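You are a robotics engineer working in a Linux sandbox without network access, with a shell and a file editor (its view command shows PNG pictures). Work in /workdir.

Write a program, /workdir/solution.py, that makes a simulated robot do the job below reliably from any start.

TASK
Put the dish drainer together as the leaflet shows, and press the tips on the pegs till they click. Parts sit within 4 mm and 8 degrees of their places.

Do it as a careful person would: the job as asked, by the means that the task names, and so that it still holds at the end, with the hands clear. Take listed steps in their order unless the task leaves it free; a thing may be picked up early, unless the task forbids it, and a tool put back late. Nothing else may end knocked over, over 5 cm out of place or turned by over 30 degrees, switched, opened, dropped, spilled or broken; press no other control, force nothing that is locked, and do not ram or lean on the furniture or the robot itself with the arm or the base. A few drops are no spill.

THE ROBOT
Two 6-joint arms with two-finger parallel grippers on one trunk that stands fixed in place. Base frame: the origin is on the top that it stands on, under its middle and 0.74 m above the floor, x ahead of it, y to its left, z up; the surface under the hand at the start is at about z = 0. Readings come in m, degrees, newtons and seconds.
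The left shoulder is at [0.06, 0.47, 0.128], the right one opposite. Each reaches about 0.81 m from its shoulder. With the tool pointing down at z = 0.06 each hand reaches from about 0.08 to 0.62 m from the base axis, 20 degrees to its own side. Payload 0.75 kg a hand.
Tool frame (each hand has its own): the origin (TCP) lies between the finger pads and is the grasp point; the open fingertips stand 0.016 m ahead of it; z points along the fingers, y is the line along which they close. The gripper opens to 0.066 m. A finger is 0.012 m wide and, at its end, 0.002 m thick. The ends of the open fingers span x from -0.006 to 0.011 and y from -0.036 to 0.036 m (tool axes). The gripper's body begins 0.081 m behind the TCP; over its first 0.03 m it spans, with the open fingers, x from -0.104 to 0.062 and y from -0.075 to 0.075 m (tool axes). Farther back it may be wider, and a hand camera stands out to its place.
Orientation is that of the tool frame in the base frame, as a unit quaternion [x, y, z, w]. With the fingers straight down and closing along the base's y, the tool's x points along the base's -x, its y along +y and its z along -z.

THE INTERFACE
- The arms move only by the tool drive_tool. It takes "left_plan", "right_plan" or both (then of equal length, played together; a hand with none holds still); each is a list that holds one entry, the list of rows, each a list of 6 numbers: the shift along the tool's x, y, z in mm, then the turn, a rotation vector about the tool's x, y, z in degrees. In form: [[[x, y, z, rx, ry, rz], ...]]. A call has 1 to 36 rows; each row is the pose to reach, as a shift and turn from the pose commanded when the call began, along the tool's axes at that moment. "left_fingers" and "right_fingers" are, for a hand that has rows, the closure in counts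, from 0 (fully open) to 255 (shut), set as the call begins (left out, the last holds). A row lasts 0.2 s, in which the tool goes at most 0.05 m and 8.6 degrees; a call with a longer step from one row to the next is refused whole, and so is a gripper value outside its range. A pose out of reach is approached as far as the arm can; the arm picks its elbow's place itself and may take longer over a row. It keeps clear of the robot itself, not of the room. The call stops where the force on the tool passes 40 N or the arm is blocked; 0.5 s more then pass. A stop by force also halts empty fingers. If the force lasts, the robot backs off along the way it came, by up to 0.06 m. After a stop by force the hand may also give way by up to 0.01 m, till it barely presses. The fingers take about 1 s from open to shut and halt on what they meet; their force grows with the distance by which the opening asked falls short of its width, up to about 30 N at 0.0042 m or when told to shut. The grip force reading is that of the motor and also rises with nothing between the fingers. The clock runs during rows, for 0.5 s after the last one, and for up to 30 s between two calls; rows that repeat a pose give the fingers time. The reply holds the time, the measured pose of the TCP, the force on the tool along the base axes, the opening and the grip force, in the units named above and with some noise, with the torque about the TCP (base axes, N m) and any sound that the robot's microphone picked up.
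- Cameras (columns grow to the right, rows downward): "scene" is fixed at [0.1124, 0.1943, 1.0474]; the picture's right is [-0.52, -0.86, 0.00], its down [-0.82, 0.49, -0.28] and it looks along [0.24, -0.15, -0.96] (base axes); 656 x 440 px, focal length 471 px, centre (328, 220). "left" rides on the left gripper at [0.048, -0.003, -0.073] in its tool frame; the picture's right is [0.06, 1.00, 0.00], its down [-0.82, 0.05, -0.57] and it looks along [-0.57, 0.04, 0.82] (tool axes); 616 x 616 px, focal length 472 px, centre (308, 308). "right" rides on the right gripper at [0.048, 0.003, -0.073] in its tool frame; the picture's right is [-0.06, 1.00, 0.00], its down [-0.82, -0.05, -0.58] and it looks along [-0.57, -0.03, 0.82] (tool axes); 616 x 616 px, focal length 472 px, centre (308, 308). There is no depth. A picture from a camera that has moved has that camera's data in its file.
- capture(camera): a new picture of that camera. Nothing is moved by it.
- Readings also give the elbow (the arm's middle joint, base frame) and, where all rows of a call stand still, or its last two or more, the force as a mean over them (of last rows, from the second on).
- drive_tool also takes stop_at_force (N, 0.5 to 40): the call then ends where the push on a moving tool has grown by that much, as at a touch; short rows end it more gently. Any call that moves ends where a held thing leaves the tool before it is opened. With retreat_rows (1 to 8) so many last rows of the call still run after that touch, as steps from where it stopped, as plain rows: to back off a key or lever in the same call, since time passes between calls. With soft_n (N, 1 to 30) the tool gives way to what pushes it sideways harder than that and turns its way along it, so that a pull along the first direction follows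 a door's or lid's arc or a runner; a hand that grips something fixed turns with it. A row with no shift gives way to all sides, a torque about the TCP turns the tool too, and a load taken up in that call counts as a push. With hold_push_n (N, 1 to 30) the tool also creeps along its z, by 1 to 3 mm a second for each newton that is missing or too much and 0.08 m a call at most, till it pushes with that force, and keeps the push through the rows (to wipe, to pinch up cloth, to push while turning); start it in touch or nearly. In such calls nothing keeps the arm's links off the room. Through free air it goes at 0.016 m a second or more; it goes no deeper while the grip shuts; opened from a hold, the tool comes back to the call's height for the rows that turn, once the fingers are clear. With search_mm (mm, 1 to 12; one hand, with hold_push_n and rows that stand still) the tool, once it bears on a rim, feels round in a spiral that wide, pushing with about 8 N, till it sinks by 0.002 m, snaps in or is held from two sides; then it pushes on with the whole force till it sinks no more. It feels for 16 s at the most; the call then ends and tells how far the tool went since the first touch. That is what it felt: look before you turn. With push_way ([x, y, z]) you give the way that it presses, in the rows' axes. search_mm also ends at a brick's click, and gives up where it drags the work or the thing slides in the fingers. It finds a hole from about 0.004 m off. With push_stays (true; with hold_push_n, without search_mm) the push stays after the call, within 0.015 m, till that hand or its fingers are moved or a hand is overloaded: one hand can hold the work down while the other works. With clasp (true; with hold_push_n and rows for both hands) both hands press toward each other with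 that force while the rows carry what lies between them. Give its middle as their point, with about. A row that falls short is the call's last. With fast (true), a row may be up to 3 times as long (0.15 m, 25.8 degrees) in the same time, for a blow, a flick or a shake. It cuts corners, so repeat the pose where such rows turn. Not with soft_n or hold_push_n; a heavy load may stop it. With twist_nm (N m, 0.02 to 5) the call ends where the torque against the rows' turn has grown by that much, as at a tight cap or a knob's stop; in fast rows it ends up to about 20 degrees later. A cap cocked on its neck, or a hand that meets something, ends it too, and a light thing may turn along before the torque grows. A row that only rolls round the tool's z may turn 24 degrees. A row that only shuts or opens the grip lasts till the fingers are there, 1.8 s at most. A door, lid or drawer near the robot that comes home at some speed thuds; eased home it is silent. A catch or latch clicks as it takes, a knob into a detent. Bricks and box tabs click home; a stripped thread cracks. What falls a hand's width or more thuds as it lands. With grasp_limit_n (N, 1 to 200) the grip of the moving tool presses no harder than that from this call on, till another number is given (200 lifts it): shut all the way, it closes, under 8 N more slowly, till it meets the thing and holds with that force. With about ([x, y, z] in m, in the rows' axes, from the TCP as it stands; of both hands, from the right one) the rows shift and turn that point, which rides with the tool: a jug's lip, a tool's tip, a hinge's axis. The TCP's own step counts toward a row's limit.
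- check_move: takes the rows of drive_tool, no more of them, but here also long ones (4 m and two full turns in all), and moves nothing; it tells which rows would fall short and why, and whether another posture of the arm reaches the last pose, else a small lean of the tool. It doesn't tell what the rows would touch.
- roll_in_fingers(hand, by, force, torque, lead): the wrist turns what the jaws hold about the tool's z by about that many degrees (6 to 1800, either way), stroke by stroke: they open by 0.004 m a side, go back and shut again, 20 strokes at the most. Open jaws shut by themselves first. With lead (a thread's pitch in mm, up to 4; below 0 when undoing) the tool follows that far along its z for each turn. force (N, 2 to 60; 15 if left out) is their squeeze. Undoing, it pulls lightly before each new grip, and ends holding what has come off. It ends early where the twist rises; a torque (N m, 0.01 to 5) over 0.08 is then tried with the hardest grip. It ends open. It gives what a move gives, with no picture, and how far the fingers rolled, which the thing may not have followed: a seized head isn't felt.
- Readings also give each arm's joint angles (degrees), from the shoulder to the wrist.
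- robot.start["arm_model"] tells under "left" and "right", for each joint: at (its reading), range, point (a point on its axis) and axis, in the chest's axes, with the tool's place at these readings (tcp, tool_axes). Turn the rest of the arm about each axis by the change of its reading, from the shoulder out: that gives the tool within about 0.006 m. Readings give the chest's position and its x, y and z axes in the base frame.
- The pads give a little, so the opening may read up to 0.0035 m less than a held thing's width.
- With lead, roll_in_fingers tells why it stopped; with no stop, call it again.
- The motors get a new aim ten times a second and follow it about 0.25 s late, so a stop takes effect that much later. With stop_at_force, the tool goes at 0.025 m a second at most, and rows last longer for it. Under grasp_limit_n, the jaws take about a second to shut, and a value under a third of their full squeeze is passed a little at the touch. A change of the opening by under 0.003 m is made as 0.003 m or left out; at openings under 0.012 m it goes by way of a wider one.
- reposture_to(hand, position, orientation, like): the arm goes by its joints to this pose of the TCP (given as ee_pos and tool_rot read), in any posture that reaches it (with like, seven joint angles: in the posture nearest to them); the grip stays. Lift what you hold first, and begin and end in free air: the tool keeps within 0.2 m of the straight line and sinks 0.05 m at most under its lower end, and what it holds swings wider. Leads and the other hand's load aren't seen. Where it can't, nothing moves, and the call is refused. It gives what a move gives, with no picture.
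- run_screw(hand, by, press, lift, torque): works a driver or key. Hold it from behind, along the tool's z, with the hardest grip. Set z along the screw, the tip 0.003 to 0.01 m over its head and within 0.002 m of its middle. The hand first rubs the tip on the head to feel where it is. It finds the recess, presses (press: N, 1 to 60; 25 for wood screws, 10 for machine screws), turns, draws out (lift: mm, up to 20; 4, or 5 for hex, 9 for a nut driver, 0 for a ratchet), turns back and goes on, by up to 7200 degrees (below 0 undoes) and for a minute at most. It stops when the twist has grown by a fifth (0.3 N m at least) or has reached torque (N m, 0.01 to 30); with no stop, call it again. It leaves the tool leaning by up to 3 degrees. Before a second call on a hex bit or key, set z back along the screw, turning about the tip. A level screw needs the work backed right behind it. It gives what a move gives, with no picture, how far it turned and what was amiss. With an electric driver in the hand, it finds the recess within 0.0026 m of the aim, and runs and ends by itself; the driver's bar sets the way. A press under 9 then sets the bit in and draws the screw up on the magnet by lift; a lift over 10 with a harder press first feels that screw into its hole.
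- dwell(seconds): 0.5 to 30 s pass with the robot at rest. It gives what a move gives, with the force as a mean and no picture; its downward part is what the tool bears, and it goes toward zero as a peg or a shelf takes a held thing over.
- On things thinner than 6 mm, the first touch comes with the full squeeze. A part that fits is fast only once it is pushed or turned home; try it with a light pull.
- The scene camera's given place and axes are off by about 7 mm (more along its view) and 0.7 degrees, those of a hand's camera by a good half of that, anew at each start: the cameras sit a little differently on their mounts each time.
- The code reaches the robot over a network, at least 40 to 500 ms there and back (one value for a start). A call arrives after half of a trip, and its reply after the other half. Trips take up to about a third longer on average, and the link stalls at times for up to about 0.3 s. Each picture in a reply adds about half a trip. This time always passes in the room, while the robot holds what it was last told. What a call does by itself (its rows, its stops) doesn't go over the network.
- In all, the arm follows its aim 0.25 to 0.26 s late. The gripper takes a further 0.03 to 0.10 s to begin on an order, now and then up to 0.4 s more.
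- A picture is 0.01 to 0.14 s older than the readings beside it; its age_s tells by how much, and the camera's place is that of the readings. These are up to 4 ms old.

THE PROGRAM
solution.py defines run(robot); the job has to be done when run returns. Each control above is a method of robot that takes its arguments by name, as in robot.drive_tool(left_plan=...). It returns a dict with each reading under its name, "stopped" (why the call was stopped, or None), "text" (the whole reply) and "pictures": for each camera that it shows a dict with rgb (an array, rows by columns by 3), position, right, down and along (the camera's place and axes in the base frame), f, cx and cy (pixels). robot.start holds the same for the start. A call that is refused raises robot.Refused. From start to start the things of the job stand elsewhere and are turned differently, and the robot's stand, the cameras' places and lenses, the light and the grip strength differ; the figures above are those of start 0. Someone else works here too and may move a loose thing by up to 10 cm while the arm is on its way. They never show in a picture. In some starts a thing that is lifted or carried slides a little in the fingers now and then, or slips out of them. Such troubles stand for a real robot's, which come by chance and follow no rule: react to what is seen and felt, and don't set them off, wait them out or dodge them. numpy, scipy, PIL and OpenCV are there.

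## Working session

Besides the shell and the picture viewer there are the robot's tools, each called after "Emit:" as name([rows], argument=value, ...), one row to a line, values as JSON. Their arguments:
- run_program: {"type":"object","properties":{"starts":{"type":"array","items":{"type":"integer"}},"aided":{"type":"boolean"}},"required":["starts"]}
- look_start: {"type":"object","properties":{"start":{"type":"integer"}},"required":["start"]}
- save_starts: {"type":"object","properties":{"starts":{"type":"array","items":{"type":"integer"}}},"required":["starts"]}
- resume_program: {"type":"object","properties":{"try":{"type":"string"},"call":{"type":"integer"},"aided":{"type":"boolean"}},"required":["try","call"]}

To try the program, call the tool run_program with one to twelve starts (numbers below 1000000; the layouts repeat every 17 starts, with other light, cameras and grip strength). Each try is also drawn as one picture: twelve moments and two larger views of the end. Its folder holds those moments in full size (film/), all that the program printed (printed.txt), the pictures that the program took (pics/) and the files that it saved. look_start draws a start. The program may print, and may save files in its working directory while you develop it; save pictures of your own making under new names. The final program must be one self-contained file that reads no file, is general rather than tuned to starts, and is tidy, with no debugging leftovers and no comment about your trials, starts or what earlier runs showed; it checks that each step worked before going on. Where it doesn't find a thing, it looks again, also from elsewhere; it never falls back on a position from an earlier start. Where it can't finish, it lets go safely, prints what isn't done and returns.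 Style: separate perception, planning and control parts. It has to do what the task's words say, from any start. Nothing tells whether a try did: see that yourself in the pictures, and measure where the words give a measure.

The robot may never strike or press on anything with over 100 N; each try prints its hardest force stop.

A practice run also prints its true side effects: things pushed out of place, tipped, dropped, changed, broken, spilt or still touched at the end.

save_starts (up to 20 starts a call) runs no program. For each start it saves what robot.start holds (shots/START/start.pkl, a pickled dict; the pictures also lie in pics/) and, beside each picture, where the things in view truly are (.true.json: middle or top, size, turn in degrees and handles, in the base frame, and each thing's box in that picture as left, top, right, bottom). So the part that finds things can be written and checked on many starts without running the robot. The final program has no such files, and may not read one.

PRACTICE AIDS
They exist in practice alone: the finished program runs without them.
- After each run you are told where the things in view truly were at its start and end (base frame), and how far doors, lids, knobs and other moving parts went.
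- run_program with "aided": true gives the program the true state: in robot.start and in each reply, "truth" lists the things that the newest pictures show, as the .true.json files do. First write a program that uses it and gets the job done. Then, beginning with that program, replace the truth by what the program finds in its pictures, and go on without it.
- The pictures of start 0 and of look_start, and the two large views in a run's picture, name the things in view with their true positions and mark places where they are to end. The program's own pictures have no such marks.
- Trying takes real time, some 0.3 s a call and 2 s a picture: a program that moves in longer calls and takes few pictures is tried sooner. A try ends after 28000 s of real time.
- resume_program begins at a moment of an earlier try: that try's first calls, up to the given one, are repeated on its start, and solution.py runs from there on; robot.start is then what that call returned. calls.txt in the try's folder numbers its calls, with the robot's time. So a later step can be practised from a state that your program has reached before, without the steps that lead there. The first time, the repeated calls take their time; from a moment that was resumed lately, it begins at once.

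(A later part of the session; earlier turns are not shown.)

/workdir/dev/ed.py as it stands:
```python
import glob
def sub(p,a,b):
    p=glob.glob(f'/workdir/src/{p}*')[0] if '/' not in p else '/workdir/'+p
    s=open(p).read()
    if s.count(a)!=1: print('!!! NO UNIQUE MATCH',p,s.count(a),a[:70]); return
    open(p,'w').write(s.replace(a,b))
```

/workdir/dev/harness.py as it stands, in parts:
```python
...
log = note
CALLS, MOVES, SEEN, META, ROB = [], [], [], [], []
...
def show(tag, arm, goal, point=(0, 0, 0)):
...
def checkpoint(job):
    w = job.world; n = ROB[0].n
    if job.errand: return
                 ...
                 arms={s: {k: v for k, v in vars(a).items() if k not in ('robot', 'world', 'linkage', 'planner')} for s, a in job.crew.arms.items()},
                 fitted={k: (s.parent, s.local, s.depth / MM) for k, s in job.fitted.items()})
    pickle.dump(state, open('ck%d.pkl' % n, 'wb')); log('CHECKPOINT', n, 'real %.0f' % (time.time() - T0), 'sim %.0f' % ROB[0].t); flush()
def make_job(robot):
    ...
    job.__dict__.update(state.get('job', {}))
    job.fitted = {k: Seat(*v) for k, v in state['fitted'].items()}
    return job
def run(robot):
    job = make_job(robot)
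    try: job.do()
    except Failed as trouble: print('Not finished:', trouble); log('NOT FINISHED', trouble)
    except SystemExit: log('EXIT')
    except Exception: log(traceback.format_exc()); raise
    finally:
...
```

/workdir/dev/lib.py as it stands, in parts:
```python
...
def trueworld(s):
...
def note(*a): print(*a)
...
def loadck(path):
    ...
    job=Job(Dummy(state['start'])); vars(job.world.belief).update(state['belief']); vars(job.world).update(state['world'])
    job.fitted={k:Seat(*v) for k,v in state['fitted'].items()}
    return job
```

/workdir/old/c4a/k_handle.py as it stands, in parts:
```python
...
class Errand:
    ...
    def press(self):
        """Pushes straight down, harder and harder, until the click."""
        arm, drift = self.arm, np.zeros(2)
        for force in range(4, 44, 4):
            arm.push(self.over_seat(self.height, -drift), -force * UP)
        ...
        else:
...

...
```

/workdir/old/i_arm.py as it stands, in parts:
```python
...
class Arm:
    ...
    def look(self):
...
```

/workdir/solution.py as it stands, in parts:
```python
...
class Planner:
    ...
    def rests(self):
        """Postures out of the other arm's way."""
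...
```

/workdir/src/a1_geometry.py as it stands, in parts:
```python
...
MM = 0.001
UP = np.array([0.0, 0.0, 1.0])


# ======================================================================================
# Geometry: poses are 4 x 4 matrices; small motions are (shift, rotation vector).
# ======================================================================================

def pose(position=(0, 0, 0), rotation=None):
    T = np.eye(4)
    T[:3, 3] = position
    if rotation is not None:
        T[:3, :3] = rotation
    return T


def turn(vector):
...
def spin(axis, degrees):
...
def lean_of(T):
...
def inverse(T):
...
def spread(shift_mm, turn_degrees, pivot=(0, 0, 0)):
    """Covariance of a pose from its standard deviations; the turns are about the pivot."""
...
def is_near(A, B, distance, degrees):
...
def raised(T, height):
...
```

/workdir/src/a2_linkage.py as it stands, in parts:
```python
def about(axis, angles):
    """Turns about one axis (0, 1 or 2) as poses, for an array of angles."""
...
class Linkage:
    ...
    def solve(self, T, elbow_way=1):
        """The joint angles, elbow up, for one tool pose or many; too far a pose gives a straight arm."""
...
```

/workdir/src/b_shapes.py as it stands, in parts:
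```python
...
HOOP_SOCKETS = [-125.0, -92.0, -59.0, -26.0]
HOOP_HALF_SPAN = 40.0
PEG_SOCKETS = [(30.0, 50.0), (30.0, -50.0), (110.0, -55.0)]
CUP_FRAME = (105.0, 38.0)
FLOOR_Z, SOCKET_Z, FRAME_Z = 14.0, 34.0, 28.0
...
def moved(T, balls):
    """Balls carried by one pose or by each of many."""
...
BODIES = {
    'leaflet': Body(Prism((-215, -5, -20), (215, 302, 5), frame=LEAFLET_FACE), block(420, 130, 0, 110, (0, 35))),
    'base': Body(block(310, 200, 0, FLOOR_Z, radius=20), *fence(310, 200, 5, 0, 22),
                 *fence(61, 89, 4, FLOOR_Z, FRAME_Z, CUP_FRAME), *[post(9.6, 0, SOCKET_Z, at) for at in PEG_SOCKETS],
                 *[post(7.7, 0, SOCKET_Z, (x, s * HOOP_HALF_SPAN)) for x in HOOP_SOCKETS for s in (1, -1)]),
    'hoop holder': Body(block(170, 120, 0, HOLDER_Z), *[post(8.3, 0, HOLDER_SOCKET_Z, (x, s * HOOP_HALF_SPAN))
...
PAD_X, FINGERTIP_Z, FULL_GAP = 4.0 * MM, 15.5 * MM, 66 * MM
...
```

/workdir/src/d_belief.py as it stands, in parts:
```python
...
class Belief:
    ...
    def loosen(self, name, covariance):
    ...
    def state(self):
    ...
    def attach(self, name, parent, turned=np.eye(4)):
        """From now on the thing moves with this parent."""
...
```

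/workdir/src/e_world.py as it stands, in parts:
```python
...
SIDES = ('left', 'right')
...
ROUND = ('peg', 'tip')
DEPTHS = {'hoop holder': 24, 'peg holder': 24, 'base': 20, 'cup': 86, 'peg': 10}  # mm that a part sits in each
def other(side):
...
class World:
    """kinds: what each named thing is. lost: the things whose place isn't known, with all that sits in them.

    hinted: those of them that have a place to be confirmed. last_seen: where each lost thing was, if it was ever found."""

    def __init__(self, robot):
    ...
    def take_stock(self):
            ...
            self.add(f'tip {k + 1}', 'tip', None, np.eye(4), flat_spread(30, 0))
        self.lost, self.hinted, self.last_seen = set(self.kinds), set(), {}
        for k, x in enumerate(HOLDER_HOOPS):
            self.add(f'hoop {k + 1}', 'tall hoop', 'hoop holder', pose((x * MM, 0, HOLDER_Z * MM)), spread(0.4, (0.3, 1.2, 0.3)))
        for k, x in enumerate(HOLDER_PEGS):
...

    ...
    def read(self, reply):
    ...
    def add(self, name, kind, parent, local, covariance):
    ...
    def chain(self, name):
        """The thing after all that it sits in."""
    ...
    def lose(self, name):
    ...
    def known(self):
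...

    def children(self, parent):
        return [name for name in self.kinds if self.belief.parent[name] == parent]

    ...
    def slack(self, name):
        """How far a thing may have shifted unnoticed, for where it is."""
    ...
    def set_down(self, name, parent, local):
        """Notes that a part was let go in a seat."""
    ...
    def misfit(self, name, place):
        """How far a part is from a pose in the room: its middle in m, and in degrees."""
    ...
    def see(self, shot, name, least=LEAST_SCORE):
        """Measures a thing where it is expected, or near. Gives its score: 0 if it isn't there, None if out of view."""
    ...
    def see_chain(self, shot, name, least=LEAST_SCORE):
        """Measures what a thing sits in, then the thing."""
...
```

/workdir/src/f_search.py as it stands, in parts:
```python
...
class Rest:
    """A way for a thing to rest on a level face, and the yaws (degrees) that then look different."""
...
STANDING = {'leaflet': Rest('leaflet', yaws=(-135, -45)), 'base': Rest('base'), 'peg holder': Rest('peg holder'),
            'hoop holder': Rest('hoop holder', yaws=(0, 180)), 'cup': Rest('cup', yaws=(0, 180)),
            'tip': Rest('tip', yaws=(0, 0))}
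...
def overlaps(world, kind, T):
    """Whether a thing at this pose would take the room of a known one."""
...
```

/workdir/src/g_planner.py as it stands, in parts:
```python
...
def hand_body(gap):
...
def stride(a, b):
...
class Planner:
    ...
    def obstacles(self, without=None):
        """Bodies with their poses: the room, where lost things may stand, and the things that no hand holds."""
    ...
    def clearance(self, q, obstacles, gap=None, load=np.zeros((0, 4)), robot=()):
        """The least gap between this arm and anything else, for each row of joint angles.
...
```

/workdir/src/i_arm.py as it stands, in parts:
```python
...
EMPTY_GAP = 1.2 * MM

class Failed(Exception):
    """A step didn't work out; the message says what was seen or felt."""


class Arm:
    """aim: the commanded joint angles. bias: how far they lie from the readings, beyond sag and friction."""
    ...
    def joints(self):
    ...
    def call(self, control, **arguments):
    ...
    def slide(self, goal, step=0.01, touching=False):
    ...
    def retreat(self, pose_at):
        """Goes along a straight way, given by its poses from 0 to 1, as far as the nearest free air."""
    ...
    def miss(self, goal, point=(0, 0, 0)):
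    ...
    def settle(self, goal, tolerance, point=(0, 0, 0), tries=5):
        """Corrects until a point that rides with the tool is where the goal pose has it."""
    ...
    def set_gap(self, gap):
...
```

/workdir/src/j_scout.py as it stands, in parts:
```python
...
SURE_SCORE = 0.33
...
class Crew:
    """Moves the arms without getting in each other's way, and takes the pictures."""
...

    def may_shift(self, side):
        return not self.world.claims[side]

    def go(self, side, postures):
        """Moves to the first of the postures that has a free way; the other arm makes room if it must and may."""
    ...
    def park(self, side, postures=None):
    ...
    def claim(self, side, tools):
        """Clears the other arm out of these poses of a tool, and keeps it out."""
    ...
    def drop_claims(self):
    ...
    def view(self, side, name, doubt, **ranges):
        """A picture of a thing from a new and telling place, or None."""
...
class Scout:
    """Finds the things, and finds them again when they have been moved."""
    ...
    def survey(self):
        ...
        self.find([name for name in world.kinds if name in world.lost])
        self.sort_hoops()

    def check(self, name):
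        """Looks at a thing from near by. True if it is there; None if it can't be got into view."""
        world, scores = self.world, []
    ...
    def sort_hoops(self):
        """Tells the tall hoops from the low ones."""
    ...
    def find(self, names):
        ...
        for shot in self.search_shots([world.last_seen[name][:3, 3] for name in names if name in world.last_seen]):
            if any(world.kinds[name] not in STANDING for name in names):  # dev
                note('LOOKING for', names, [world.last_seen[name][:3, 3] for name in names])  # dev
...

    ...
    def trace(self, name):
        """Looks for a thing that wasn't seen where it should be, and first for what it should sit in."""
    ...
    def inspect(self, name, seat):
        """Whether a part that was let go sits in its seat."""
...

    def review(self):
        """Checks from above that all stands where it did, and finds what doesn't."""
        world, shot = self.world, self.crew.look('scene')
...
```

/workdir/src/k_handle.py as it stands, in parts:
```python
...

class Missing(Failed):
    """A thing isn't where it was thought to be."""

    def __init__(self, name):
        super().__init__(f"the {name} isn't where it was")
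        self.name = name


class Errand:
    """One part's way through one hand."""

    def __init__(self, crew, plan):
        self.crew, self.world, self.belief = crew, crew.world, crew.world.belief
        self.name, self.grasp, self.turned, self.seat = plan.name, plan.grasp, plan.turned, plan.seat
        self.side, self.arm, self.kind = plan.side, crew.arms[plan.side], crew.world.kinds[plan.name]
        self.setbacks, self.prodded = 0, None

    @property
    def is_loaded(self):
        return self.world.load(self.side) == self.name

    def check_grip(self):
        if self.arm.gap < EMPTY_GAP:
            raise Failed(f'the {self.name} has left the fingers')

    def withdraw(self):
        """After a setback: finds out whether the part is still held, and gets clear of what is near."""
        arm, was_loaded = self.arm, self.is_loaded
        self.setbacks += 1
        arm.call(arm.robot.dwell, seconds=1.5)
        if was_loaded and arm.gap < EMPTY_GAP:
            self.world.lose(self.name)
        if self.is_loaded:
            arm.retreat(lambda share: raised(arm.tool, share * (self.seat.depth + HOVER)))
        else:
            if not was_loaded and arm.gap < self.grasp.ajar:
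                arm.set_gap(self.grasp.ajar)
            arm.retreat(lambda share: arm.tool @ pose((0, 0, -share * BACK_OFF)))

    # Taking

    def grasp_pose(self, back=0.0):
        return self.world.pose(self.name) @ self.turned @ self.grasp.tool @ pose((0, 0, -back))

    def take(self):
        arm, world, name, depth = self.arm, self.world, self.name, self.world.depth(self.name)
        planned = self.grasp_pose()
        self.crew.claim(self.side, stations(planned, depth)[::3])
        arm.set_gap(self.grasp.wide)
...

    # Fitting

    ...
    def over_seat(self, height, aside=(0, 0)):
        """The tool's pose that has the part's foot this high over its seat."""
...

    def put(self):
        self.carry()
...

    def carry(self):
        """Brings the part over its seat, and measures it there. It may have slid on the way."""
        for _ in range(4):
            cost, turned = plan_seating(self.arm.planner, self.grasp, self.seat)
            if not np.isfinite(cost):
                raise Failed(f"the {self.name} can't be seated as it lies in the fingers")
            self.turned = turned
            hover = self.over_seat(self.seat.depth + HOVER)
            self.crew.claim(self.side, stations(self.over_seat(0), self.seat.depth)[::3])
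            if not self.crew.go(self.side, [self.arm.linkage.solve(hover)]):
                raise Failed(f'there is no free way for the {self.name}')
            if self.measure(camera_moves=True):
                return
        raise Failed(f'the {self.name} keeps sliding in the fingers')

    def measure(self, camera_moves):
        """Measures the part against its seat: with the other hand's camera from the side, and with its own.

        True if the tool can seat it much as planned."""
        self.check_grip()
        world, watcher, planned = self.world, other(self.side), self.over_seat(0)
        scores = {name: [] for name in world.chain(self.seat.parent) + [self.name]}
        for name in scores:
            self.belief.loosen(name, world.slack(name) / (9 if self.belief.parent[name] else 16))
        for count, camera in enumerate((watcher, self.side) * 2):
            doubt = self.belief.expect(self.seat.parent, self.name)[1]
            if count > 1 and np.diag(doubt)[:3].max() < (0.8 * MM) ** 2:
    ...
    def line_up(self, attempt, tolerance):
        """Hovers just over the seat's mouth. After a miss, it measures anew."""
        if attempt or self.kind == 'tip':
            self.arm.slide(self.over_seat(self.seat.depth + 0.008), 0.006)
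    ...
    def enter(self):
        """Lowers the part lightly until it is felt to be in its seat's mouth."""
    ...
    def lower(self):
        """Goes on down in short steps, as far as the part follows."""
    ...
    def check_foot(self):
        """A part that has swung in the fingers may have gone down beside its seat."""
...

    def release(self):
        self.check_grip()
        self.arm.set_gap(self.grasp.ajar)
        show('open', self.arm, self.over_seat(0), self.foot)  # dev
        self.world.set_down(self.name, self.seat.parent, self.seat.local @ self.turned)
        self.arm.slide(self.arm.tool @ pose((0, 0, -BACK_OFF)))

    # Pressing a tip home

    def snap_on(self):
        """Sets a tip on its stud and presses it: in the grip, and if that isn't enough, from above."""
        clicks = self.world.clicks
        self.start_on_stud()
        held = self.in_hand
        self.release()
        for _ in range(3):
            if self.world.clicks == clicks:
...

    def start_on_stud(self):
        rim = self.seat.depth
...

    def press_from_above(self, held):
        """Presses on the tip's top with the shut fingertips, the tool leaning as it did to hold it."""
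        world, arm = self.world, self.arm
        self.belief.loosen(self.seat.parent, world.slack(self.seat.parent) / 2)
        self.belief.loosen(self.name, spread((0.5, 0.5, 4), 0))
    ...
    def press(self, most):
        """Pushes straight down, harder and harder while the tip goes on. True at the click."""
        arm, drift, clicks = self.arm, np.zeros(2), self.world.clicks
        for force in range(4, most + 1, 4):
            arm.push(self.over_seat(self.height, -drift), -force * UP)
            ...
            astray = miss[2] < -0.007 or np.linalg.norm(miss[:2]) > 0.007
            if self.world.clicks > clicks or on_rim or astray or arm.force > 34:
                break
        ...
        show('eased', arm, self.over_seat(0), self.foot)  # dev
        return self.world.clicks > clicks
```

```bash
cd /workdir && cat > src/h_grasps.py <<'EOF'


# ======================================================================================
# Planning 2: how to hold a part so that it can be taken where it is and put where it belongs.
# ======================================================================================

FINGERS_DOWN = pose(rotation=np.diag([-1.0, 1.0, -1.0]))
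BACK_OFF = 0.05   # the hand comes in along its fingers from this far
HOVER = 0.016     # a part is carried in and out this far over the rim that it has to clear
EASY_COST, STOPOVER_COST, HANDOVER_COST = 6.0, 2.0, 2.0
STOPOVER_AREA = np.array([[0.12, -0.3], [0.54, 0.3]])


class Grasp:
    """A tool pose in a part's frame, and the part's width between the pads. low: the part's top stays free."""

    def __init__(self, tool, width, cost=0.0, low=False):
        self.tool, self.width, self.cost, self.low = tool, width, cost, low
        self.wide, self.ajar = min(FULL_GAP, width + 18 * MM), width + 8 * MM


def pinch(point, width, yaw=0.0, pitch=0.0, roll=0.0, depth=8.0, cost=0.0, low=False):
    """The grasp whose pads meet at a point, depth ahead of the TCP; all in mm and degrees."""
    tool = (pose(np.array(point) * MM) @ spin('z', yaw) @ FINGERS_DOWN @ spin('x', roll) @ spin('y', pitch)
            @ pose((-PAD_X, 0, -depth * MM)))
    return Grasp(tool, width * MM, cost, low)


def hoop_grasps(height):
    leans = np.arange(-50, 51, 12.5)
    return ([pinch((0, 0, height - 3), 6, 90, pitch, roll, 2, cost=(roll / 70) ** 2) for pitch in leans for roll in leans]
            + [pinch((0, HOOP_HALF_SPAN, z), 6, yaw, pitch, depth=13, cost=1, low=True)
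               for z in (12, 28, 44) for yaw in (0, 180) for pitch in (-90, 90)])


PITCHES, FROM_ASIDE = np.arange(-70, 71, 10), (-105, -90, -75, -60, 60, 75, 90, 105)
GRASPS = {
    'tall hoop': hoop_grasps(108), 'low hoop': hoop_grasps(71),
    'peg': [pinch((0, 0, 92), 15, 0, pitch, depth=9) for pitch in PITCHES]
           + [pinch((0, 0, z), 16, 0, pitch, depth=10, cost=1, low=True) for z in (28, 40, 52) for pitch in FROM_ASIDE],
    'tip': [pinch((0, 0, 12), 20, 0, pitch, depth=9) for pitch in PITCHES]
           + [pinch((0, 0, 11), 20, 0, pitch, depth=10, cost=1) for pitch in (-135, -120, -90, 90, 120, 135)],
    'cup': [pinch((0, 0, 74), 52, 90, pitch) for pitch in PITCHES]
           + [pinch((0, 38.5, 80), 3, yaw, pitch, cost=1.5) for pitch in PITCHES for yaw in (0, 180)]
           + [pinch((0, y, 14), 52, 90, pitch, cost=1) for y in (-26, 26) for pitch in (-135, 135)],
    'divider': [pinch((0, 0, 101), 4, 0, pitch) for pitch in PITCHES]
               + [pinch((0, 0, 97), 44.5, 90, pitch, depth=10, cost=1.5) for pitch in PITCHES]
               + [pinch((0, 0, z), 44.5, 90, pitch, depth=depth, cost=depth / 10, low=True)
                  for z in (25, 38, 50) for pitch in FROM_ASIDE for depth in (8, 14)],
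}
SYMMETRIES = {kind: about(2, np.radians(np.arange(0, 360, 15 if kind in ROUND else 180))) for kind in GRASPS}


def present_grasp(world, side):
    return Grasp(inverse(world.belief.local[world.load(side)]), world.gaps[side] + 2 * MM, low=True)


class Seat:
    """A place for a part: its pose on a parent (None: the room) and how deep it goes in. aloft: a hand keeps it there."""

    def __init__(self, parent, local, depth=0.0, aloft=False):
        self.parent, self.local, self.depth, self.aloft = parent, local, depth, aloft

    def pose(self, world):
        return world.pose(self.parent) @ self.local

    def holds(self, world, name):
        shift, degrees = world.misfit(name, self.pose(world))
        return shift < 0.004 and degrees < 7


def present_seat(world, name):
    return Seat(world.belief.parent[name], world.belief.local[name], world.depth(name))


def stations(tool, depth):
    """Poses on the two ways to and from a grasp: straight up with the part, and along the fingers without it."""
    return ([raised(tool, height) for height in np.linspace(0, depth + HOVER, 4)]
            + [tool @ pose((0, 0, -back)) for back in np.linspace(0, BACK_OFF, 4)[1:]])


class Stance:
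    """Rates one hand's poses at one end of a transfer, for each grasp and each turn of the part in itself.

    giver: the other arm's posture, if the part is taken from that hand."""

    def __init__(self, planner, name, grasps, seat, taking=False, giver=None):
        world, kind, T = planner.world, planner.world.kinds[name], seat.pose(planner.world)
        self.planner, self.name, self.grasps, self.seat, self.taking = planner, name, grasps, seat, taking
        self.turns, self.obstacles, self.part = SYMMETRIES[kind], planner.obstacles(without=name), [(BODIES[kind], T)]
        self.robot = [] if giver is None else planner.other_arm_at(giver)
        self.least_gap = -MM if lean_of(T) > 45 and giver is None else MM
        tools = T @ self.turns[None] @ np.array([grasp.tool for grasp in grasps])[:, None]
        self.q, self.rated = planner.linkage.solve(np.stack(stations(tools, seat.depth), 2)), {}
        room, lean = planner.room(self.q).min(2), np.degrees(np.arccos(np.clip(-tools[..., 2, 2], -1, 1)))
        possible = (room > 2) & (np.abs(self.q - self.q[:, :, :1]).max((2, 3)) < 0.9)
        if seat.aloft and not taking:
            possible &= np.array([grasp.low for grasp in grasps])[:, None]
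        cost = ((np.maximum(22 - room, 0) / 12) ** 2 + (lean / 56) ** 2 + HANDOVER_COST * (giver is not None)
                + 0.1 * self.q[:, :, 0, 3] ** 2 + 0.03 * self.q[:, :, 0, 5] ** 2)
        if world.load(planner.side) == name:
            cost += 0.5 * stride(world.belief.joints(planner.side), self.q[:, :, 3])
        self.bound = np.where(possible, cost, np.inf)

    def best(self, g):
        """The least cost of a grasp here, with the turn and the posture that give it."""
        if g not in self.rated:
            order = np.argsort(self.bound[g])[:12]
            order = order[:max(1, np.isfinite(self.bound[g, order]).sum())]
            q, gap = self.q[g, order], self.grasps[g].wide if self.taking else self.grasps[g].ajar
            gaps = self.planner.clearance(q.reshape(-1, 6), self.obstacles, gap, robot=self.robot)
            gaps = gaps.reshape(len(order), -1).min(1)
            fits = self.planner.clearance(q[:, 0], self.part, gap) > self.least_gap - MM
            cost = self.bound[g, order] + (np.maximum(0.011 + self.least_gap - gaps, 0) / 0.006) ** 2
            cost = np.where(fits & (gaps > self.least_gap), cost, np.inf)
            self.rated[g] = cost.min(), self.turns[order[cost.argmin()]], q[cost.argmin(), 0]
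        return self.rated[g]

    def at(self, seat, taking=False, giver=None):
        return Stance(self.planner, self.name, self.grasps, seat, taking, giver)


class Hold(Stance):
    """The start of a transfer for a hand that has the part already."""

    def __init__(self, planner, name):
        self.planner, self.name, self.grasps = planner, name, [present_grasp(planner.world, planner.side)]
        self.bound, self.rated = np.zeros((1, 1)), {0: (0.0, np.eye(4), None)}


class Transfer:
    """One hand's way to take a part and bring it to a seat. turned: the part's turn in itself under the grasp."""

    def __init__(self, source, target, g):
        self.side, self.name, self.grasp, self.seat = source.planner.side, source.name, source.grasps[g], target.seat
        (taking, self.turned, _), (putting, _, self.posture) = source.best(g), target.best(g)
        self.cost = self.grasp.cost + taking + putting


def cheapest_transfer(source, target, limit):
    """The best transfer between two stances of one hand; None if none costs less than the limit."""
    own = np.array([grasp.cost for grasp in source.grasps]) + source.bound.min(1)
    bounds, best = own + target.bound.min(1), None
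    for g in np.argsort(bounds):
        if bounds[g] < limit and np.isfinite(source.best(g)[0]) and own[g] + target.best(g)[0] < limit:
            transfer = Transfer(source, target, g)
            if transfer.cost < limit:
                best, limit = transfer, transfer.cost
    return best


def free_spots(planner, name, rests):
    """Seats on the table, with room round them, in random order."""
    world, random = planner.world, planner.random
    for _ in range(400):
        rest = rests[random.integers(len(rests))]
        T = rest.at([(*random.uniform(*STOPOVER_AREA), rest.middle[2])], random.uniform(0, 2 * np.pi, 1))[0]
        if world.room_round(name, T) > 0.03:
            yield Seat(None, T)


def stopovers(planner, name):
    """Places for a new grasp: the cup and the tips are set on the table, other parts are held out."""
    kind, random = planner.world.kinds[name], planner.random
    if kind in ('cup', 'tip'):
        return free_spots(planner, name, RESTS[kind] if lean_of(planner.world.pose(name)) > 120 else RESTS[kind][:1])
    return (Seat(None, pose(random.uniform((0.25, -0.15, 0.2), (0.45, 0.15, 0.28)), turn([*random.normal(0, 0.4, 2), 0]))
                 @ spin('z', random.uniform(0, 360)), aloft=True) for _ in range(400))


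def sources(planners, name):
    """For each hand, its stance for getting hold of a part where that is."""
    world = planners[0].world
    holder = world.holder(name)
    return [Hold(planner, name) if planner.side == holder else
            Stance(planner, name, GRASPS[world.kinds[name]], present_seat(world, name), True,
                   holder and world.belief.joints(holder)) for planner in planners]


def plan_transfer(planners, names, seat):
    """The next transfer for bringing one of the parts to a seat: straight there if that is easy, else to a stopover."""
    best, limit = None, np.inf
    for source in [source for name in names for source in sources(planners, name)]:
        best = cheapest_transfer(source, source.at(seat), limit) or best
        limit = best.cost if best else limit
    if limit < EASY_COST:
        return best
    name, limit = best.name if best else names[0], limit - STOPOVER_COST
    starts = sources(planners, name)
    ends = [Stance(planner, name, GRASPS[planner.world.kinds[name]], seat) for planner in planners]
    for count, stop in enumerate(stopovers(planners[0], name)):
        for start in starts:
            first = cheapest_transfer(start, start.at(stop), limit)
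            for end in ends if first else ():
                if not (stop.aloft and end.planner is start.planner):
                    second = cheapest_transfer(end.at(stop, True, first.posture if stop.aloft else None), end,
                                               limit - first.cost)
                    if second:
                        best, limit = first, first.cost + second.cost
        if limit < count / 8:
            break
    return best
EOF
cd dev && cat > c4.py <<'EOF'
from ed import sub
sub('g_', '''    def other_arm(self):
        """The other arm with its hand and load, as it stands and in the postures that it has claimed."""
        world, side = self.world, other(self.side)
        bodies, load = [], world.load(side)
        for q in [world.belief.joints(side), *world.claims[side]]:
            tool = world.linkages[side].tool(q)
            bodies += world.arm_bodies(side, q) + [(hand_body(world.gaps[side]), tool)]
            if load:
                bodies.append((BODIES[world.kinds[load]], tool @ world.belief.local[load]))
        return bodies
''', '''    def other_arm_at(self, q, gap=None):
        world, side = self.world, other(self.side)
        return world.arm_bodies(side, q) + [(hand_body(gap or world.gaps[side]), world.linkages[side].tool(q))]

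    def other_arm(self):
        """The other arm with its hand and load, as it stands and in the postures that it has claimed."""
        world, side = self.world, other(self.side)
        bodies, load = [], world.load(side)
        for q in [world.belief.joints(side), *world.claims[side]]:
            bodies += self.other_arm_at(q)
            if load:
                bodies.append((BODIES[world.kinds[load]], world.linkages[side].tool(q) @ world.belief.local[load]))
        return bodies
''')
sub('e_', '''    def arm_bodies(self, side, q):
''', '''    def holder(self, name):
        return self.belief.parent[name] if self.belief.parent[name] in SIDES else None

    def room_round(self, name, T):
        """The least gap to the other known things that a thing would have at this pose."""
        balls = BODIES[self.kinds[name]].balls()
        return min([BODIES[self.kinds[thing]].gaps(moved(inverse(self.pose(thing)) @ T, balls)).min()
                    for thing in self.known() if thing != name and not self.holder(thing)], default=1.0)

    def arm_bodies(self, side, q):
''')
sub('f_', '''def overlaps(world, kind, T):
    """Whether a thing at this pose would take the room of a known one."""
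    balls = BODIES[kind].balls()
    return any(BODIES[world.kinds[name]].gaps(moved(inverse(world.pose(name)) @ T, balls)).min() < -0.005
               for name in world.known())


''', '')
sub('f_', 'overlaps(world, kind, T)', 'world.room_round(name, T) < -0.005')
sub('f_', '''STANDING = {'leaflet': Rest('leaflet', yaws=(-135, -45)), 'base': Rest('base'), 'peg holder': Rest('peg holder'),
            'hoop holder': Rest('hoop holder', yaws=(0, 180)), 'cup': Rest('cup', yaws=(0, 180)),
            'tip': Rest('tip', yaws=(0, 0))}
''', '''# The first of each kind's rests is the one that it has if nothing has upset it.
RESTS = {
    'leaflet': [Rest('leaflet', yaws=(-135, -45))], 'base': [Rest('base')],
    'hoop holder': [Rest('hoop holder', yaws=(0, 180))], 'peg holder': [Rest('peg holder')],
    'cup': [Rest('cup', yaws=(0, 180)), Rest('cup', spin('y', 90)), Rest('cup', spin('x', 90)),
            Rest('cup', spin('x', 180), (0, 180))],
    'tip': [Rest('tip', yaws=(0, 0)), Rest('tip', spin('y', 90)), Rest('tip', spin('y', 180), (0, 0))],
    'tall hoop': [Rest('tall hoop', spin('y', 90))], 'low hoop': [Rest('low hoop', spin('y', 90))],
    'peg': [Rest('peg', spin('y', 90.7))], 'divider': [Rest('divider', spin('x', 90))],
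}
''')
sub('f_', 'STANDING[kind]', 'RESTS[kind][0]')
EOF
PYTHONPATH=. python c4.py; cat p5.py
```

```text
from lib import *
import sys,time
for s in map(int,sys.argv[1:]):
    job=trueworld(s); w=job.world; out=[]; t=time.time()
    for kind,seat in job.steps():
        try: p=job.choose(kind,seat); out.append('%s%.1f'%(p.side[0],p.cost)); name=p.name
        except Failed: out.append('NONE'); name=[n for n in w.kinds if w.kinds[n]==kind and n not in job.fitted][0]
        w.add(name,kind,seat.parent,seat.local,spread(.4,.4)); job.fitted[name]=seat
    print(s,' '.join(out),'rests',[len(a.planner.rests()) for a in job.crew.arms.values()],'%.0fs'%(time.time()-t),flush=True)
```

```bash
cd /workdir && python - <<'EOF'
import re
s=open('src/k_handle.py').read()
a=s.index('class Errand:'); b=s.index('    # Fitting')
s=s[:a]+'''class Errand:
    """One part's way through one hand."""

    def __init__(self, crew, plan):
        self.crew, self.world, self.belief = crew, crew.world, crew.world.belief
        self.name, self.grasp, self.turned, self.seat = plan.name, plan.grasp, plan.turned, plan.seat
        self.side, self.arm, self.kind = plan.side, crew.arms[plan.side], crew.world.kinds[plan.name]
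        self.earlier_clicks, self.prodded = self.world.clicks, None

    @property
    def is_loaded(self):
        return self.world.load(self.side) == self.name

    @property
    def snaps(self):
        return self.kind == 'tip' and self.seat.parent is not None

    @property
    def has_clicked(self):
        return self.snaps and self.world.clicks > self.earlier_clicks

    @property
    def has_arrived(self):
        return (self.seat.parent is not None and self.belief.parent[self.name] == self.seat.parent
                and (self.snaps or self.seat.holds(self.world, self.name)))

    def run(self):
        if not self.has_arrived:
            if not self.is_loaded:
                self.take()
            self.carry()
            if not self.seat.aloft:
                self.put()
        if self.snaps:
            self.press_home()

    def check_grip(self):
        if self.arm.gap < EMPTY_GAP:
            raise Failed(f'the {self.name} has left the fingers')

    def withdraw(self):
        """After a setback: gets clear of what is near, with the part if it is still held."""
        arm, self.prodded = self.arm, None
        if self.is_loaded and self.has_clicked:
            self.release()
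        elif self.is_loaded:
            arm.retreat(lambda share: raised(arm.tool, share * (self.seat.depth + HOVER)))
        else:
            if EMPTY_GAP < arm.gap < self.grasp.ajar:
                arm.set_gap(self.grasp.ajar)
            arm.retreat(lambda share: arm.tool @ pose((0, 0, -share * BACK_OFF)))

    # Taking

    def grasp_pose(self, back=0.0):
        return self.world.pose(self.name) @ self.turned @ self.grasp.tool @ pose((0, 0, -back))

    def take(self):
        """Takes the part from where it stands or lies, or from the other hand."""
        arm, world, name = self.arm, self.world, self.name
        giver, origin = world.holder(name), present_seat(world, name)
        if giver:
            world.claims[giver] = [self.belief.joints(giver)]
        self.approach(origin.depth)
        self.reach(lies_flat=not giver and lean_of(world.pose(name)) > 45)
        arm.set_gap(0)
        show('closed', arm, self.grasp_pose())  # dev
        if not max(EMPTY_GAP, self.grasp.width - 7 * MM) < arm.gap < self.grasp.width + 6 * MM:
            raise Missing(name)
        self.belief.attach(name, self.side, self.turned)
        self.belief.loosen(name, world.slack(name) / 6)
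        if giver:
            self.crew.arms[giver].let_go()
            self.crew.drop_claims()
        else:
            arm.slide(raised(arm.tool, origin.depth + HOVER), 0.008)
        self.check_grip()

    def approach(self, depth):
        """Goes before the part and looks at it once more."""
        arm, world, planned = self.arm, self.world, self.grasp_pose()
        self.crew.claim(self.side, stations(planned, depth)[::3])
        arm.set_gap(self.grasp.wide)
        if not self.crew.go(self.side, [arm.linkage.solve(self.grasp_pose(BACK_OFF))]):
            raise Failed(f'there is no free way to the {self.name}')
        root = world.chain(self.name)[0]
        self.belief.loosen(root, world.slack(root) / 4)
        if not world.see_chain(self.crew.look(self.side), self.name):
            raise Missing(self.name)
        if not is_near(self.grasp_pose(), planned, 0.015, 10):
            raise Failed(f'the {self.name} has been shifted')

    def reach(self, lies_flat):
        """Brings the open fingers round the part; for one that lies flat, down to what it lies on."""
        arm, goal = self.arm, raised(self.grasp_pose(), 0.002 * lies_flat)
        arm.slide(self.grasp_pose(0.028), 0.012)
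        arm.settle(self.grasp_pose(0.028), 0.002)
        arm.slide(goal, 0.008)
        show('at', arm, goal)  # dev
        if np.linalg.norm(arm.miss(goal)) > 0.007:
            raise Failed(f'the fingers met something on their way to the {self.name}')
        arm.settle(goal, 0.0015, tries=2)
        if lies_flat:
            arm.slide(raised(goal, -0.003), 0.002, touching=True)

'''+s[b:]
a=s.index('    def put(self):'); b=s.index('    def measure(')
s=s[:a]+'''    def carry(self):
        """Brings the part over its seat, and measures it there. It may have slid on the way."""
        for _ in range(4):
            cost, self.turned, _ = Hold(self.arm.planner, self.name).at(self.seat).best(0)
            if not np.isfinite(cost):
                raise Failed(f"the {self.name} can't be seated as it lies in the fingers")
            hover = self.over_seat(self.seat.depth + HOVER)
            self.crew.claim(self.side, stations(self.over_seat(0), self.seat.depth)[::3])
            if not self.crew.go(self.side, [self.arm.linkage.solve(hover)]):
                raise Failed(f'there is no free way for the {self.name}')
            if self.measure(camera_moves=True):
                return
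        raise Failed(f'the {self.name} keeps sliding in the fingers')

    def put(self):
        if self.seat.parent is None:
            self.lower()
        elif self.snaps:
            self.start_on_stud()
        else:
            self.enter()
            self.lower()
            self.check_foot()
        self.release()

'''+s[b:]
a=s.index('    def release(self):'); b=s.index('    def start_on_stud(')
s=s[:a]+'''    def release(self):
        self.check_grip()
        self.world.set_down(self.name, self.seat.parent, self.seat.local @ self.turned)
        self.arm.let_go()

    # Pressing a tip home: in the grip, and if that isn't enough, from above

    def press_home(self):
        for _ in range(3):
            if not self.has_clicked:
                self.press_from_above()
        if not self.has_clicked:
            raise Failed(f"the {self.name} doesn't click")
        self.world.set_down(self.name, self.seat.parent, self.seat.local)

'''+s[b:]
s=s.replace("def press_from_above(self, held):","def press_from_above(self):").replace('''        world, arm = self.world, self.arm
        self.belief.loosen(self.seat.parent''','''        world, arm, held = self.world, self.arm, inverse(self.grasp.tool)
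        self.belief.loosen(self.seat.parent''')
s=s.replace('''        arm, drift, clicks = self.arm, np.zeros(2), self.world.clicks
''','''        arm, drift = self.arm, np.zeros(2)
''').replace("if self.world.clicks > clicks or on_rim","if self.has_clicked or on_rim").replace("        return self.world.clicks > clicks\n","        return self.has_clicked\n")
s=s.replace("if attempt or self.kind == 'tip':","if attempt or self.snaps:")
open('src/k_handle.py','w').write(s)
EOF
cat > src/l_job.py <<'EOF'


# ======================================================================================
# The job: the leaflet's steps in their order, each checked before the next.
# ======================================================================================

def on_base(x, y, rim):
    return Seat('base', pose(np.array([x, y, FLOOR_Z]) * MM), (rim - FLOOR_Z) * MM)


def leaflet_steps(world):
    """(kind, seat) for each part. Of the pegs' seats, those far from their holder come first."""
    pegs = sorted((on_base(x, y, SOCKET_Z) for x, y in PEG_SOCKETS),
                  key=lambda seat: -np.linalg.norm((seat.pose(world) - world.pose('peg holder'))[:3, 3]))
    return [*zip(['tall hoop'] * 2 + ['low hoop'] * 2, [on_base(x, 0, SOCKET_Z) for x in HOOP_SOCKETS]),
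            ('cup', on_base(*CUP_FRAME, FRAME_Z)),
            ('divider', Seat('cup', pose((0, 0, 3 * MM)), DEPTHS['cup'] * MM)),
            *[('peg', seat) for seat in pegs],
            *[('tip', Seat(peg, pose((0, 0, 108 * MM)), DEPTHS['peg'] * MM)) for peg in world.of_kind('peg')]]


class Job:
    """fitted: for each part that is in, the number of its step. errand: the latest transfer of the part under way."""

    def __init__(self, robot):
        self.world = World(robot)
        self.crew = Crew(robot, self.world)
        self.scout = Scout(self.crew)
        self.planners = [arm.planner for arm in self.crew.arms.values()]
        self.fitted, self.errand = {}, None

    def do(self):
        if 'low hoop' not in self.world.kinds.values():  # dev
            self.insist(3, self.scout.survey)
        steps = leaflet_steps(self.world)
        for _ in range(3):
            for number, (kind, seat) in enumerate(steps):
                if number not in self.fitted.values():
                    checkpoint(self)  # dev
                    self.insist(10, self.advance, kind, seat)
                    self.fitted[self.errand.name], self.errand = number, None
            self.insist(3, self.audit)
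            if len(self.fitted) == len(steps):
                return
        raise Failed("some parts don't stay in their seats")

    def insist(self, tries, work, *arguments):
        """Repeats a piece of work until it says that it is done, recovering from each setback."""
        trouble = None
        for _ in range(tries):
            try:
                if trouble:
                    self.recover(trouble)
                trouble = None
                if work(*arguments):
                    return
            except Failed as failure:
                trouble = failure
                print(f'Setback: {trouble}.')
                note('SETBACK', ROB[0].n, trouble)  # dev
            finally:
                self.crew.drop_claims()
        raise trouble or Failed("a part doesn't come to sit in its seat")

    def recover(self, trouble):
        """Gets the hand clear, and what is known up to date."""
        self.crew.feel()
        if self.errand:
            self.errand.withdraw()
        if isinstance(trouble, Missing):
            self.scout.trace(trouble.name)

    def advance(self, kind, seat):
        """One transfer toward filling a seat. True if a part then sits in it."""
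        self.scout.review()
        if not (self.errand and self.errand.has_arrived):
            names = [self.errand.name] if self.errand else [name for name in self.world.of_kind(kind)
                                                            if name not in self.fitted]
            plan = plan_transfer(self.planners, names, seat)
            if plan is None:
                raise Failed(f'no hand can bring the {kind} to its place')
            note('=====', plan.name, plan.side, 'to', plan.seat.parent or ('aloft' if plan.seat.aloft else 'table'), 'pitch %.0f cost %.1f' % (180 - lean_of(plan.grasp.tool), plan.cost))  # dev
            self.errand = Errand(self.crew, plan)
        self.errand.run()
        return self.errand.seat is seat and (self.errand.has_clicked or self.scout.inspect(self.errand.name, seat))

    def audit(self):
        """Looks over the whole drainer once more. A tip that has clicked stays on its peg."""
        for name in self.scout.absent([name for name in self.fitted if self.world.kinds[name] != 'tip']):
            del self.fitted[name]
            self.world.lose(name)
        return True

    def put_away(self):
        """Sets down what a hand still holds, and parks the arms."""
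        for side, arm in self.crew.arms.items():
            if self.world.load(side):
                self.errand = Errand(self.crew, plan_setting_down(arm.planner))
                self.errand.run()
                self.crew.drop_claims()
        for side in SIDES:
            self.crew.park(side)
        return True

    def undone(self):
        return [name for name, kind in self.world.kinds.items() if kind in GRASPS and name not in self.fitted]


def run(robot):
    job = Job(robot)
    for work in (job.do, lambda: job.insist(3, job.put_away)):
        try:
            work()
        except Failed as trouble:
            print(f'Given up: {trouble}.')
    print(f"Not fitted: {', '.join(job.undone())}." if job.undone() else 'The drainer is put together.')
EOF
cd dev && cat > c5.py <<'EOF'
from ed import sub
sub('h_', "lean_of(planner.world.pose(name)) > 120", "lean_of(planner.world.pose(name)) > 45")
sub('g_', "def other_arm_at(self, q, gap=None):", "def other_arm_at(self, q):")
sub('g_', "hand_body(gap or world.gaps[side])", "hand_body(world.gaps[side])")
open('/workdir/src/h_grasps.py','a').write('''

def plan_setting_down(planner):
    """A transfer that rids a hand of its part: back where it came from, else onto the table."""
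    world, name = planner.world, planner.world.load(planner.side)
    hold, kind = Hold(planner, name), world.kinds[name]
    parent, local = world.haunts[name][0]
    home = [Seat(parent, local, DEPTHS[parent] * MM)] if parent in ('hoop holder', 'peg holder') else []
    for seat in [*home, *free_spots(planner, name, [Rest(kind), *RESTS[kind]])]:
        transfer = cheapest_transfer(hold, hold.at(seat), 2 * EASY_COST)
        if transfer:
            return transfer
    raise Failed(f'there is no place to set the {name} down')
''')
sub('i_', '''class Failed(Exception):
    """A step didn't work out; the message says what was seen or felt."""


''', '')
sub('a1', '''UP = np.array([0.0, 0.0, 1.0])

''', '''UP = np.array([0.0, 0.0, 1.0])


class Failed(Exception):
    """A step didn't work out; the message says what was seen or felt."""


class Missing(Failed):
    """A thing isn't where it was thought to be."""

    def __init__(self, name):
        super().__init__(f"the {name} isn't where it was")
        self.name = name

''')
sub('k_', '''class Missing(Failed):
    """A thing isn't where it was thought to be."""

    def __init__(self, name):
        super().__init__(f"the {name} isn't where it was")
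        self.name = name


''', '')
open('/workdir/src/i_arm.py','a').write('''
    def let_go(self):
        self.set_gap(self.gap + 10 * MM)
        self.slide(self.tool @ pose((0, 0, -BACK_OFF)))
''')
sub('e_', '''    def children(self, parent):
''', '''    def of_kind(self, kind):
        return [name for name in self.kinds if self.kinds[name] == kind]

    def children(self, parent):
''')
sub('e_', '''set(self.kinds), set(), {}
''', '''set(self.kinds), set(), {}
        self.haunts = {}
''')
sub('e_', '''if it was ever found."""''', '''if it was ever found.
    haunts: (parent, pose on it) where a part was first taken from and where it was last to go."""''')
sub('k_', '''        if giver:
            world.claims[giver] = [self.belief.joints(giver)]
''', '''        world.haunts[name] = world.haunts.get(name, [(origin.parent, origin.local)])[:1] + [(self.seat.parent, self.seat.local)]
        if giver:
            world.claims[giver] = [self.belief.joints(giver)]
''')
sub('j_', '''    def may_shift(self, side):
''', '''    def feel(self):
        """Waits for all to come to rest, and notes which parts have left the fingers."""
        world, arm = self.world, self.arms['left']
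        arm.call(self.robot.dwell, seconds=1.5)
        for side in SIDES:
            if world.load(side) and world.gaps[side] < EMPTY_GAP:
                world.lose(world.load(side))

    def may_shift(self, side):
''')
sub('j_', '''        self.sort_hoops()

''', '''        self.sort_hoops()
        return True

''')
sub('j_', "not in STANDING for name", "not in ('tip', 'cup', 'base', 'leaflet', 'peg holder', 'hoop holder') for name")
sub('j_', '''    def review(self):
''', '''    def absent(self, parts):
        """Those of the fitted parts that can't be seen in their seats."""
        for side in SIDES:
            shot = self.crew.view(side, 'base', spread(5, 3), distances=(0.28, 0.38), elevations=(35, 60))
            if shot is not None and self.world.see(shot, 'base'):
                parts = [name for name in parts if (self.world.see(shot, name) or 0) < SURE_SCORE]
        note('audit: unsure', parts)  # dev
        return [name for name in parts if self.check(name) is False and self.check(name) is False]

    def review(self):
''')
p='/workdir/dev/harness.py'; s=open(p).read()
s=s.replace("fitted={k: (s.parent, s.local, s.depth / MM) for k, s in job.fitted.items()})","fitted=dict(job.fitted))").replace("job.fitted = {k: Seat(*v) for k, v in state['fitted'].items()}","job.fitted = state['fitted']")
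s=s.replace('''    try: job.do()
    except Failed as trouble: print('Not finished:', trouble); log('NOT FINISHED', trouble)
''','''    try:
        for work in (job.do, lambda: job.insist(3, job.put_away)):
            try: work()
            except Failed as trouble: print('Given up:', trouble); log('NOT FINISHED', trouble)
        if job.undone(): print('Not fitted:', job.undone())
''')
open(p,'w').write(s)
p='/workdir/dev/lib.py'; s=open(p).read()
s=s.replace("job.fitted={k:Seat(*v) for k,v in state['fitted'].items()}","job.fitted=state['fitted']")
open(p,'w').write(s)
EOF
PYTHONPATH=. python c5.py; cat > p5.py <<'EOF'
from lib import *
import sys,time
def play(job,kind,seat,names=None):
    w=job.world; out=[]; names=names or [n for n in w.of_kind(kind) if n not in job.fitted]
    for leg in range(4):
        p=plan_transfer(job.planners,names,seat)
        if p is None: out.append('NONE'); break
        names=[p.name]; out.append('%s%.1f'%(p.side[0],p.cost)+('' if p.seat is seat else '^' if p.seat.aloft else '_'))
        if p.seat.aloft:
            w.belief.angles[p.side]=p.posture-w.belief.offsets[p.side]; w.gaps[p.side]=p.grasp.width; w.add(p.name,kind,p.side,inverse(p.grasp.tool),spread(.4,.4))
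        else: w.add(p.name,kind,p.seat.parent,p.seat.local,spread(.4,.4))
        if p.seat is seat: break
    w.add(names[0],kind,seat.parent,seat.local,spread(.4,.4)); job.fitted[names[0]]=1
    for side in SIDES: w.belief.angles[side]=np.radians([0,-100,85,0,90,0]); w.gaps[side]=.066
    return ''.join(out)
if __name__=='__main__':
  for s in map(int,sys.argv[2:]):
    job=trueworld(s); w=job.world; t=time.time(); w.belief.local['base']=pose(eval(sys.argv[1]))@w.belief.local['base']
    print(s,' '.join(play(job,kind,seat) for kind,seat in leaflet_steps(w)),'%.0fs'%(time.time()-t),flush=True)
EOF
python p5.py 0,0,0 12 15 2 & python p5.py 0.02,0.06,0 15 12 14; wait
```

```text
12 l0.7 l0.4 l0.2 l0.2 r5.1 r2.4 r2.6 r0.6 r1.1 r5.8 r4.5 r4.0 2s
15 l1.0 l0.7 l0.6 l0.2 r0.1_l0.0 r2.8 r3.6 r0.6 r1.1 l3.4 r4.0 l7.6 19s
15 l0.6 l0.3 l0.2 l0.1 r0.0_l0.1 r5.8^l7.0 l3.8 r1.7 r3.3 l2.7 r5.1 r6.4 22s
2 l0.0 l0.0 l0.2 l0.0 r1.5 r4.3 r0.6 r0.1 r0.3 r3.4 r2.9 r4.0 3s
12 l0.3 l0.2 l0.2 l0.0 r0.1_l0.0 r5.1 l3.5 r1.1 r2.0 r4.6_l2.5 r5.4 r4.6 20s
14 l0.0 l0.0 l0.2 l0.0 r0.1_l0.1 r5.4^l7.0 r1.1 r1.2 r0.3 r3.5 r4.5 r4.5 13s
```

```bash
cd /workdir && ls && cat build.sh && wc -l src/*.py dev/*.py && ls runs 2>/dev/null | tail -5
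```

```text
__pycache__
build.sh
dev
old
pics
runs
shots
solution.py
src
start0
v
#!/bin/bash
# build.sh [extra dev files]: concatenates src into solution.py
cd /workdir; cat src/*.py "$@" > solution.py; python -m py_compile solution.py && wc -l solution.py
   115 src/a1_geometry.py
    69 src/a2_linkage.py
   343 src/b_shapes.py
   237 src/c_vision.py
   100 src/d_belief.py
   246 src/e_world.py
   121 src/f_search.py
   181 src/g_planner.py
   215 src/h_grasps.py
   157 src/i_arm.py
   245 src/j_scout.py
   308 src/k_handle.py
   116 src/l_job.py
    20 dev/a1.py
    20 dev/a2.py
    37 dev/a3.py
    13 dev/a4.py
   201 dev/c1.py
    37 dev/c2.py
    30 dev/c3.py
    61 dev/c4.py
   116 dev/c5.py
    37 dev/e1.py
    73 dev/e2.py
    27 dev/e3.py
    17 dev/e4.py
    18 dev/e5.py
     1 dev/e6.py
     6 dev/ed.py
    20 dev/f1.py
     9 dev/g1.py
     6 dev/g2.py
    15 dev/g3.py
    11 dev/g4.py
    13 dev/g5.py
    93 dev/harness.py
    25 dev/k1.py
    13 dev/k2.py
    12 dev/k3.py
    19 dev/kin.py
    40 dev/lib.py
    13 dev/m1.py
    12 dev/m10.py
    41 dev/m11.py
    21 dev/m12.py
    15 dev/m13.py
    10 dev/m14.py
    30 dev/m2.py
    18 dev/m3.py
    17 dev/m4.py
     9 dev/m5.py
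    22 dev/m6.py
    13 dev/m7.py
    13 dev/m8.py
    28 dev/m9.py
   122 dev/meas.py
    16 dev/mont.py
    20 dev/n1.py
    13 dev/n2.py
    17 dev/n3.py
    15 dev/p1.py
    14 dev/p2.py
    23 dev/p3.py
    17 dev/p4.py
    19 dev/p5.py
    10 dev/p6.py
    27 dev/p7.py
    35 dev/p8.py
    18 dev/q1.py
     8 dev/q2.py
    20 dev/s1.py
    26 dev/see.py
    85 dev/shapes0.py
    22 dev/sl.py
    14 dev/st.py
    11 dev/t1.py
    12 dev/t10.py
    13 dev/t11.py
    10 dev/t2.py
    23 dev/t3.py
     9 dev/t4.py
    32 dev/t5.py
    21 dev/t6.py
    14 dev/t7.py
    21 dev/t8.py
    22 dev/t9.py
    28 dev/u.py
    32 dev/xlib.py
  4494 total
021_start17
021_start18
021_start19
021_start23
021_start3
```

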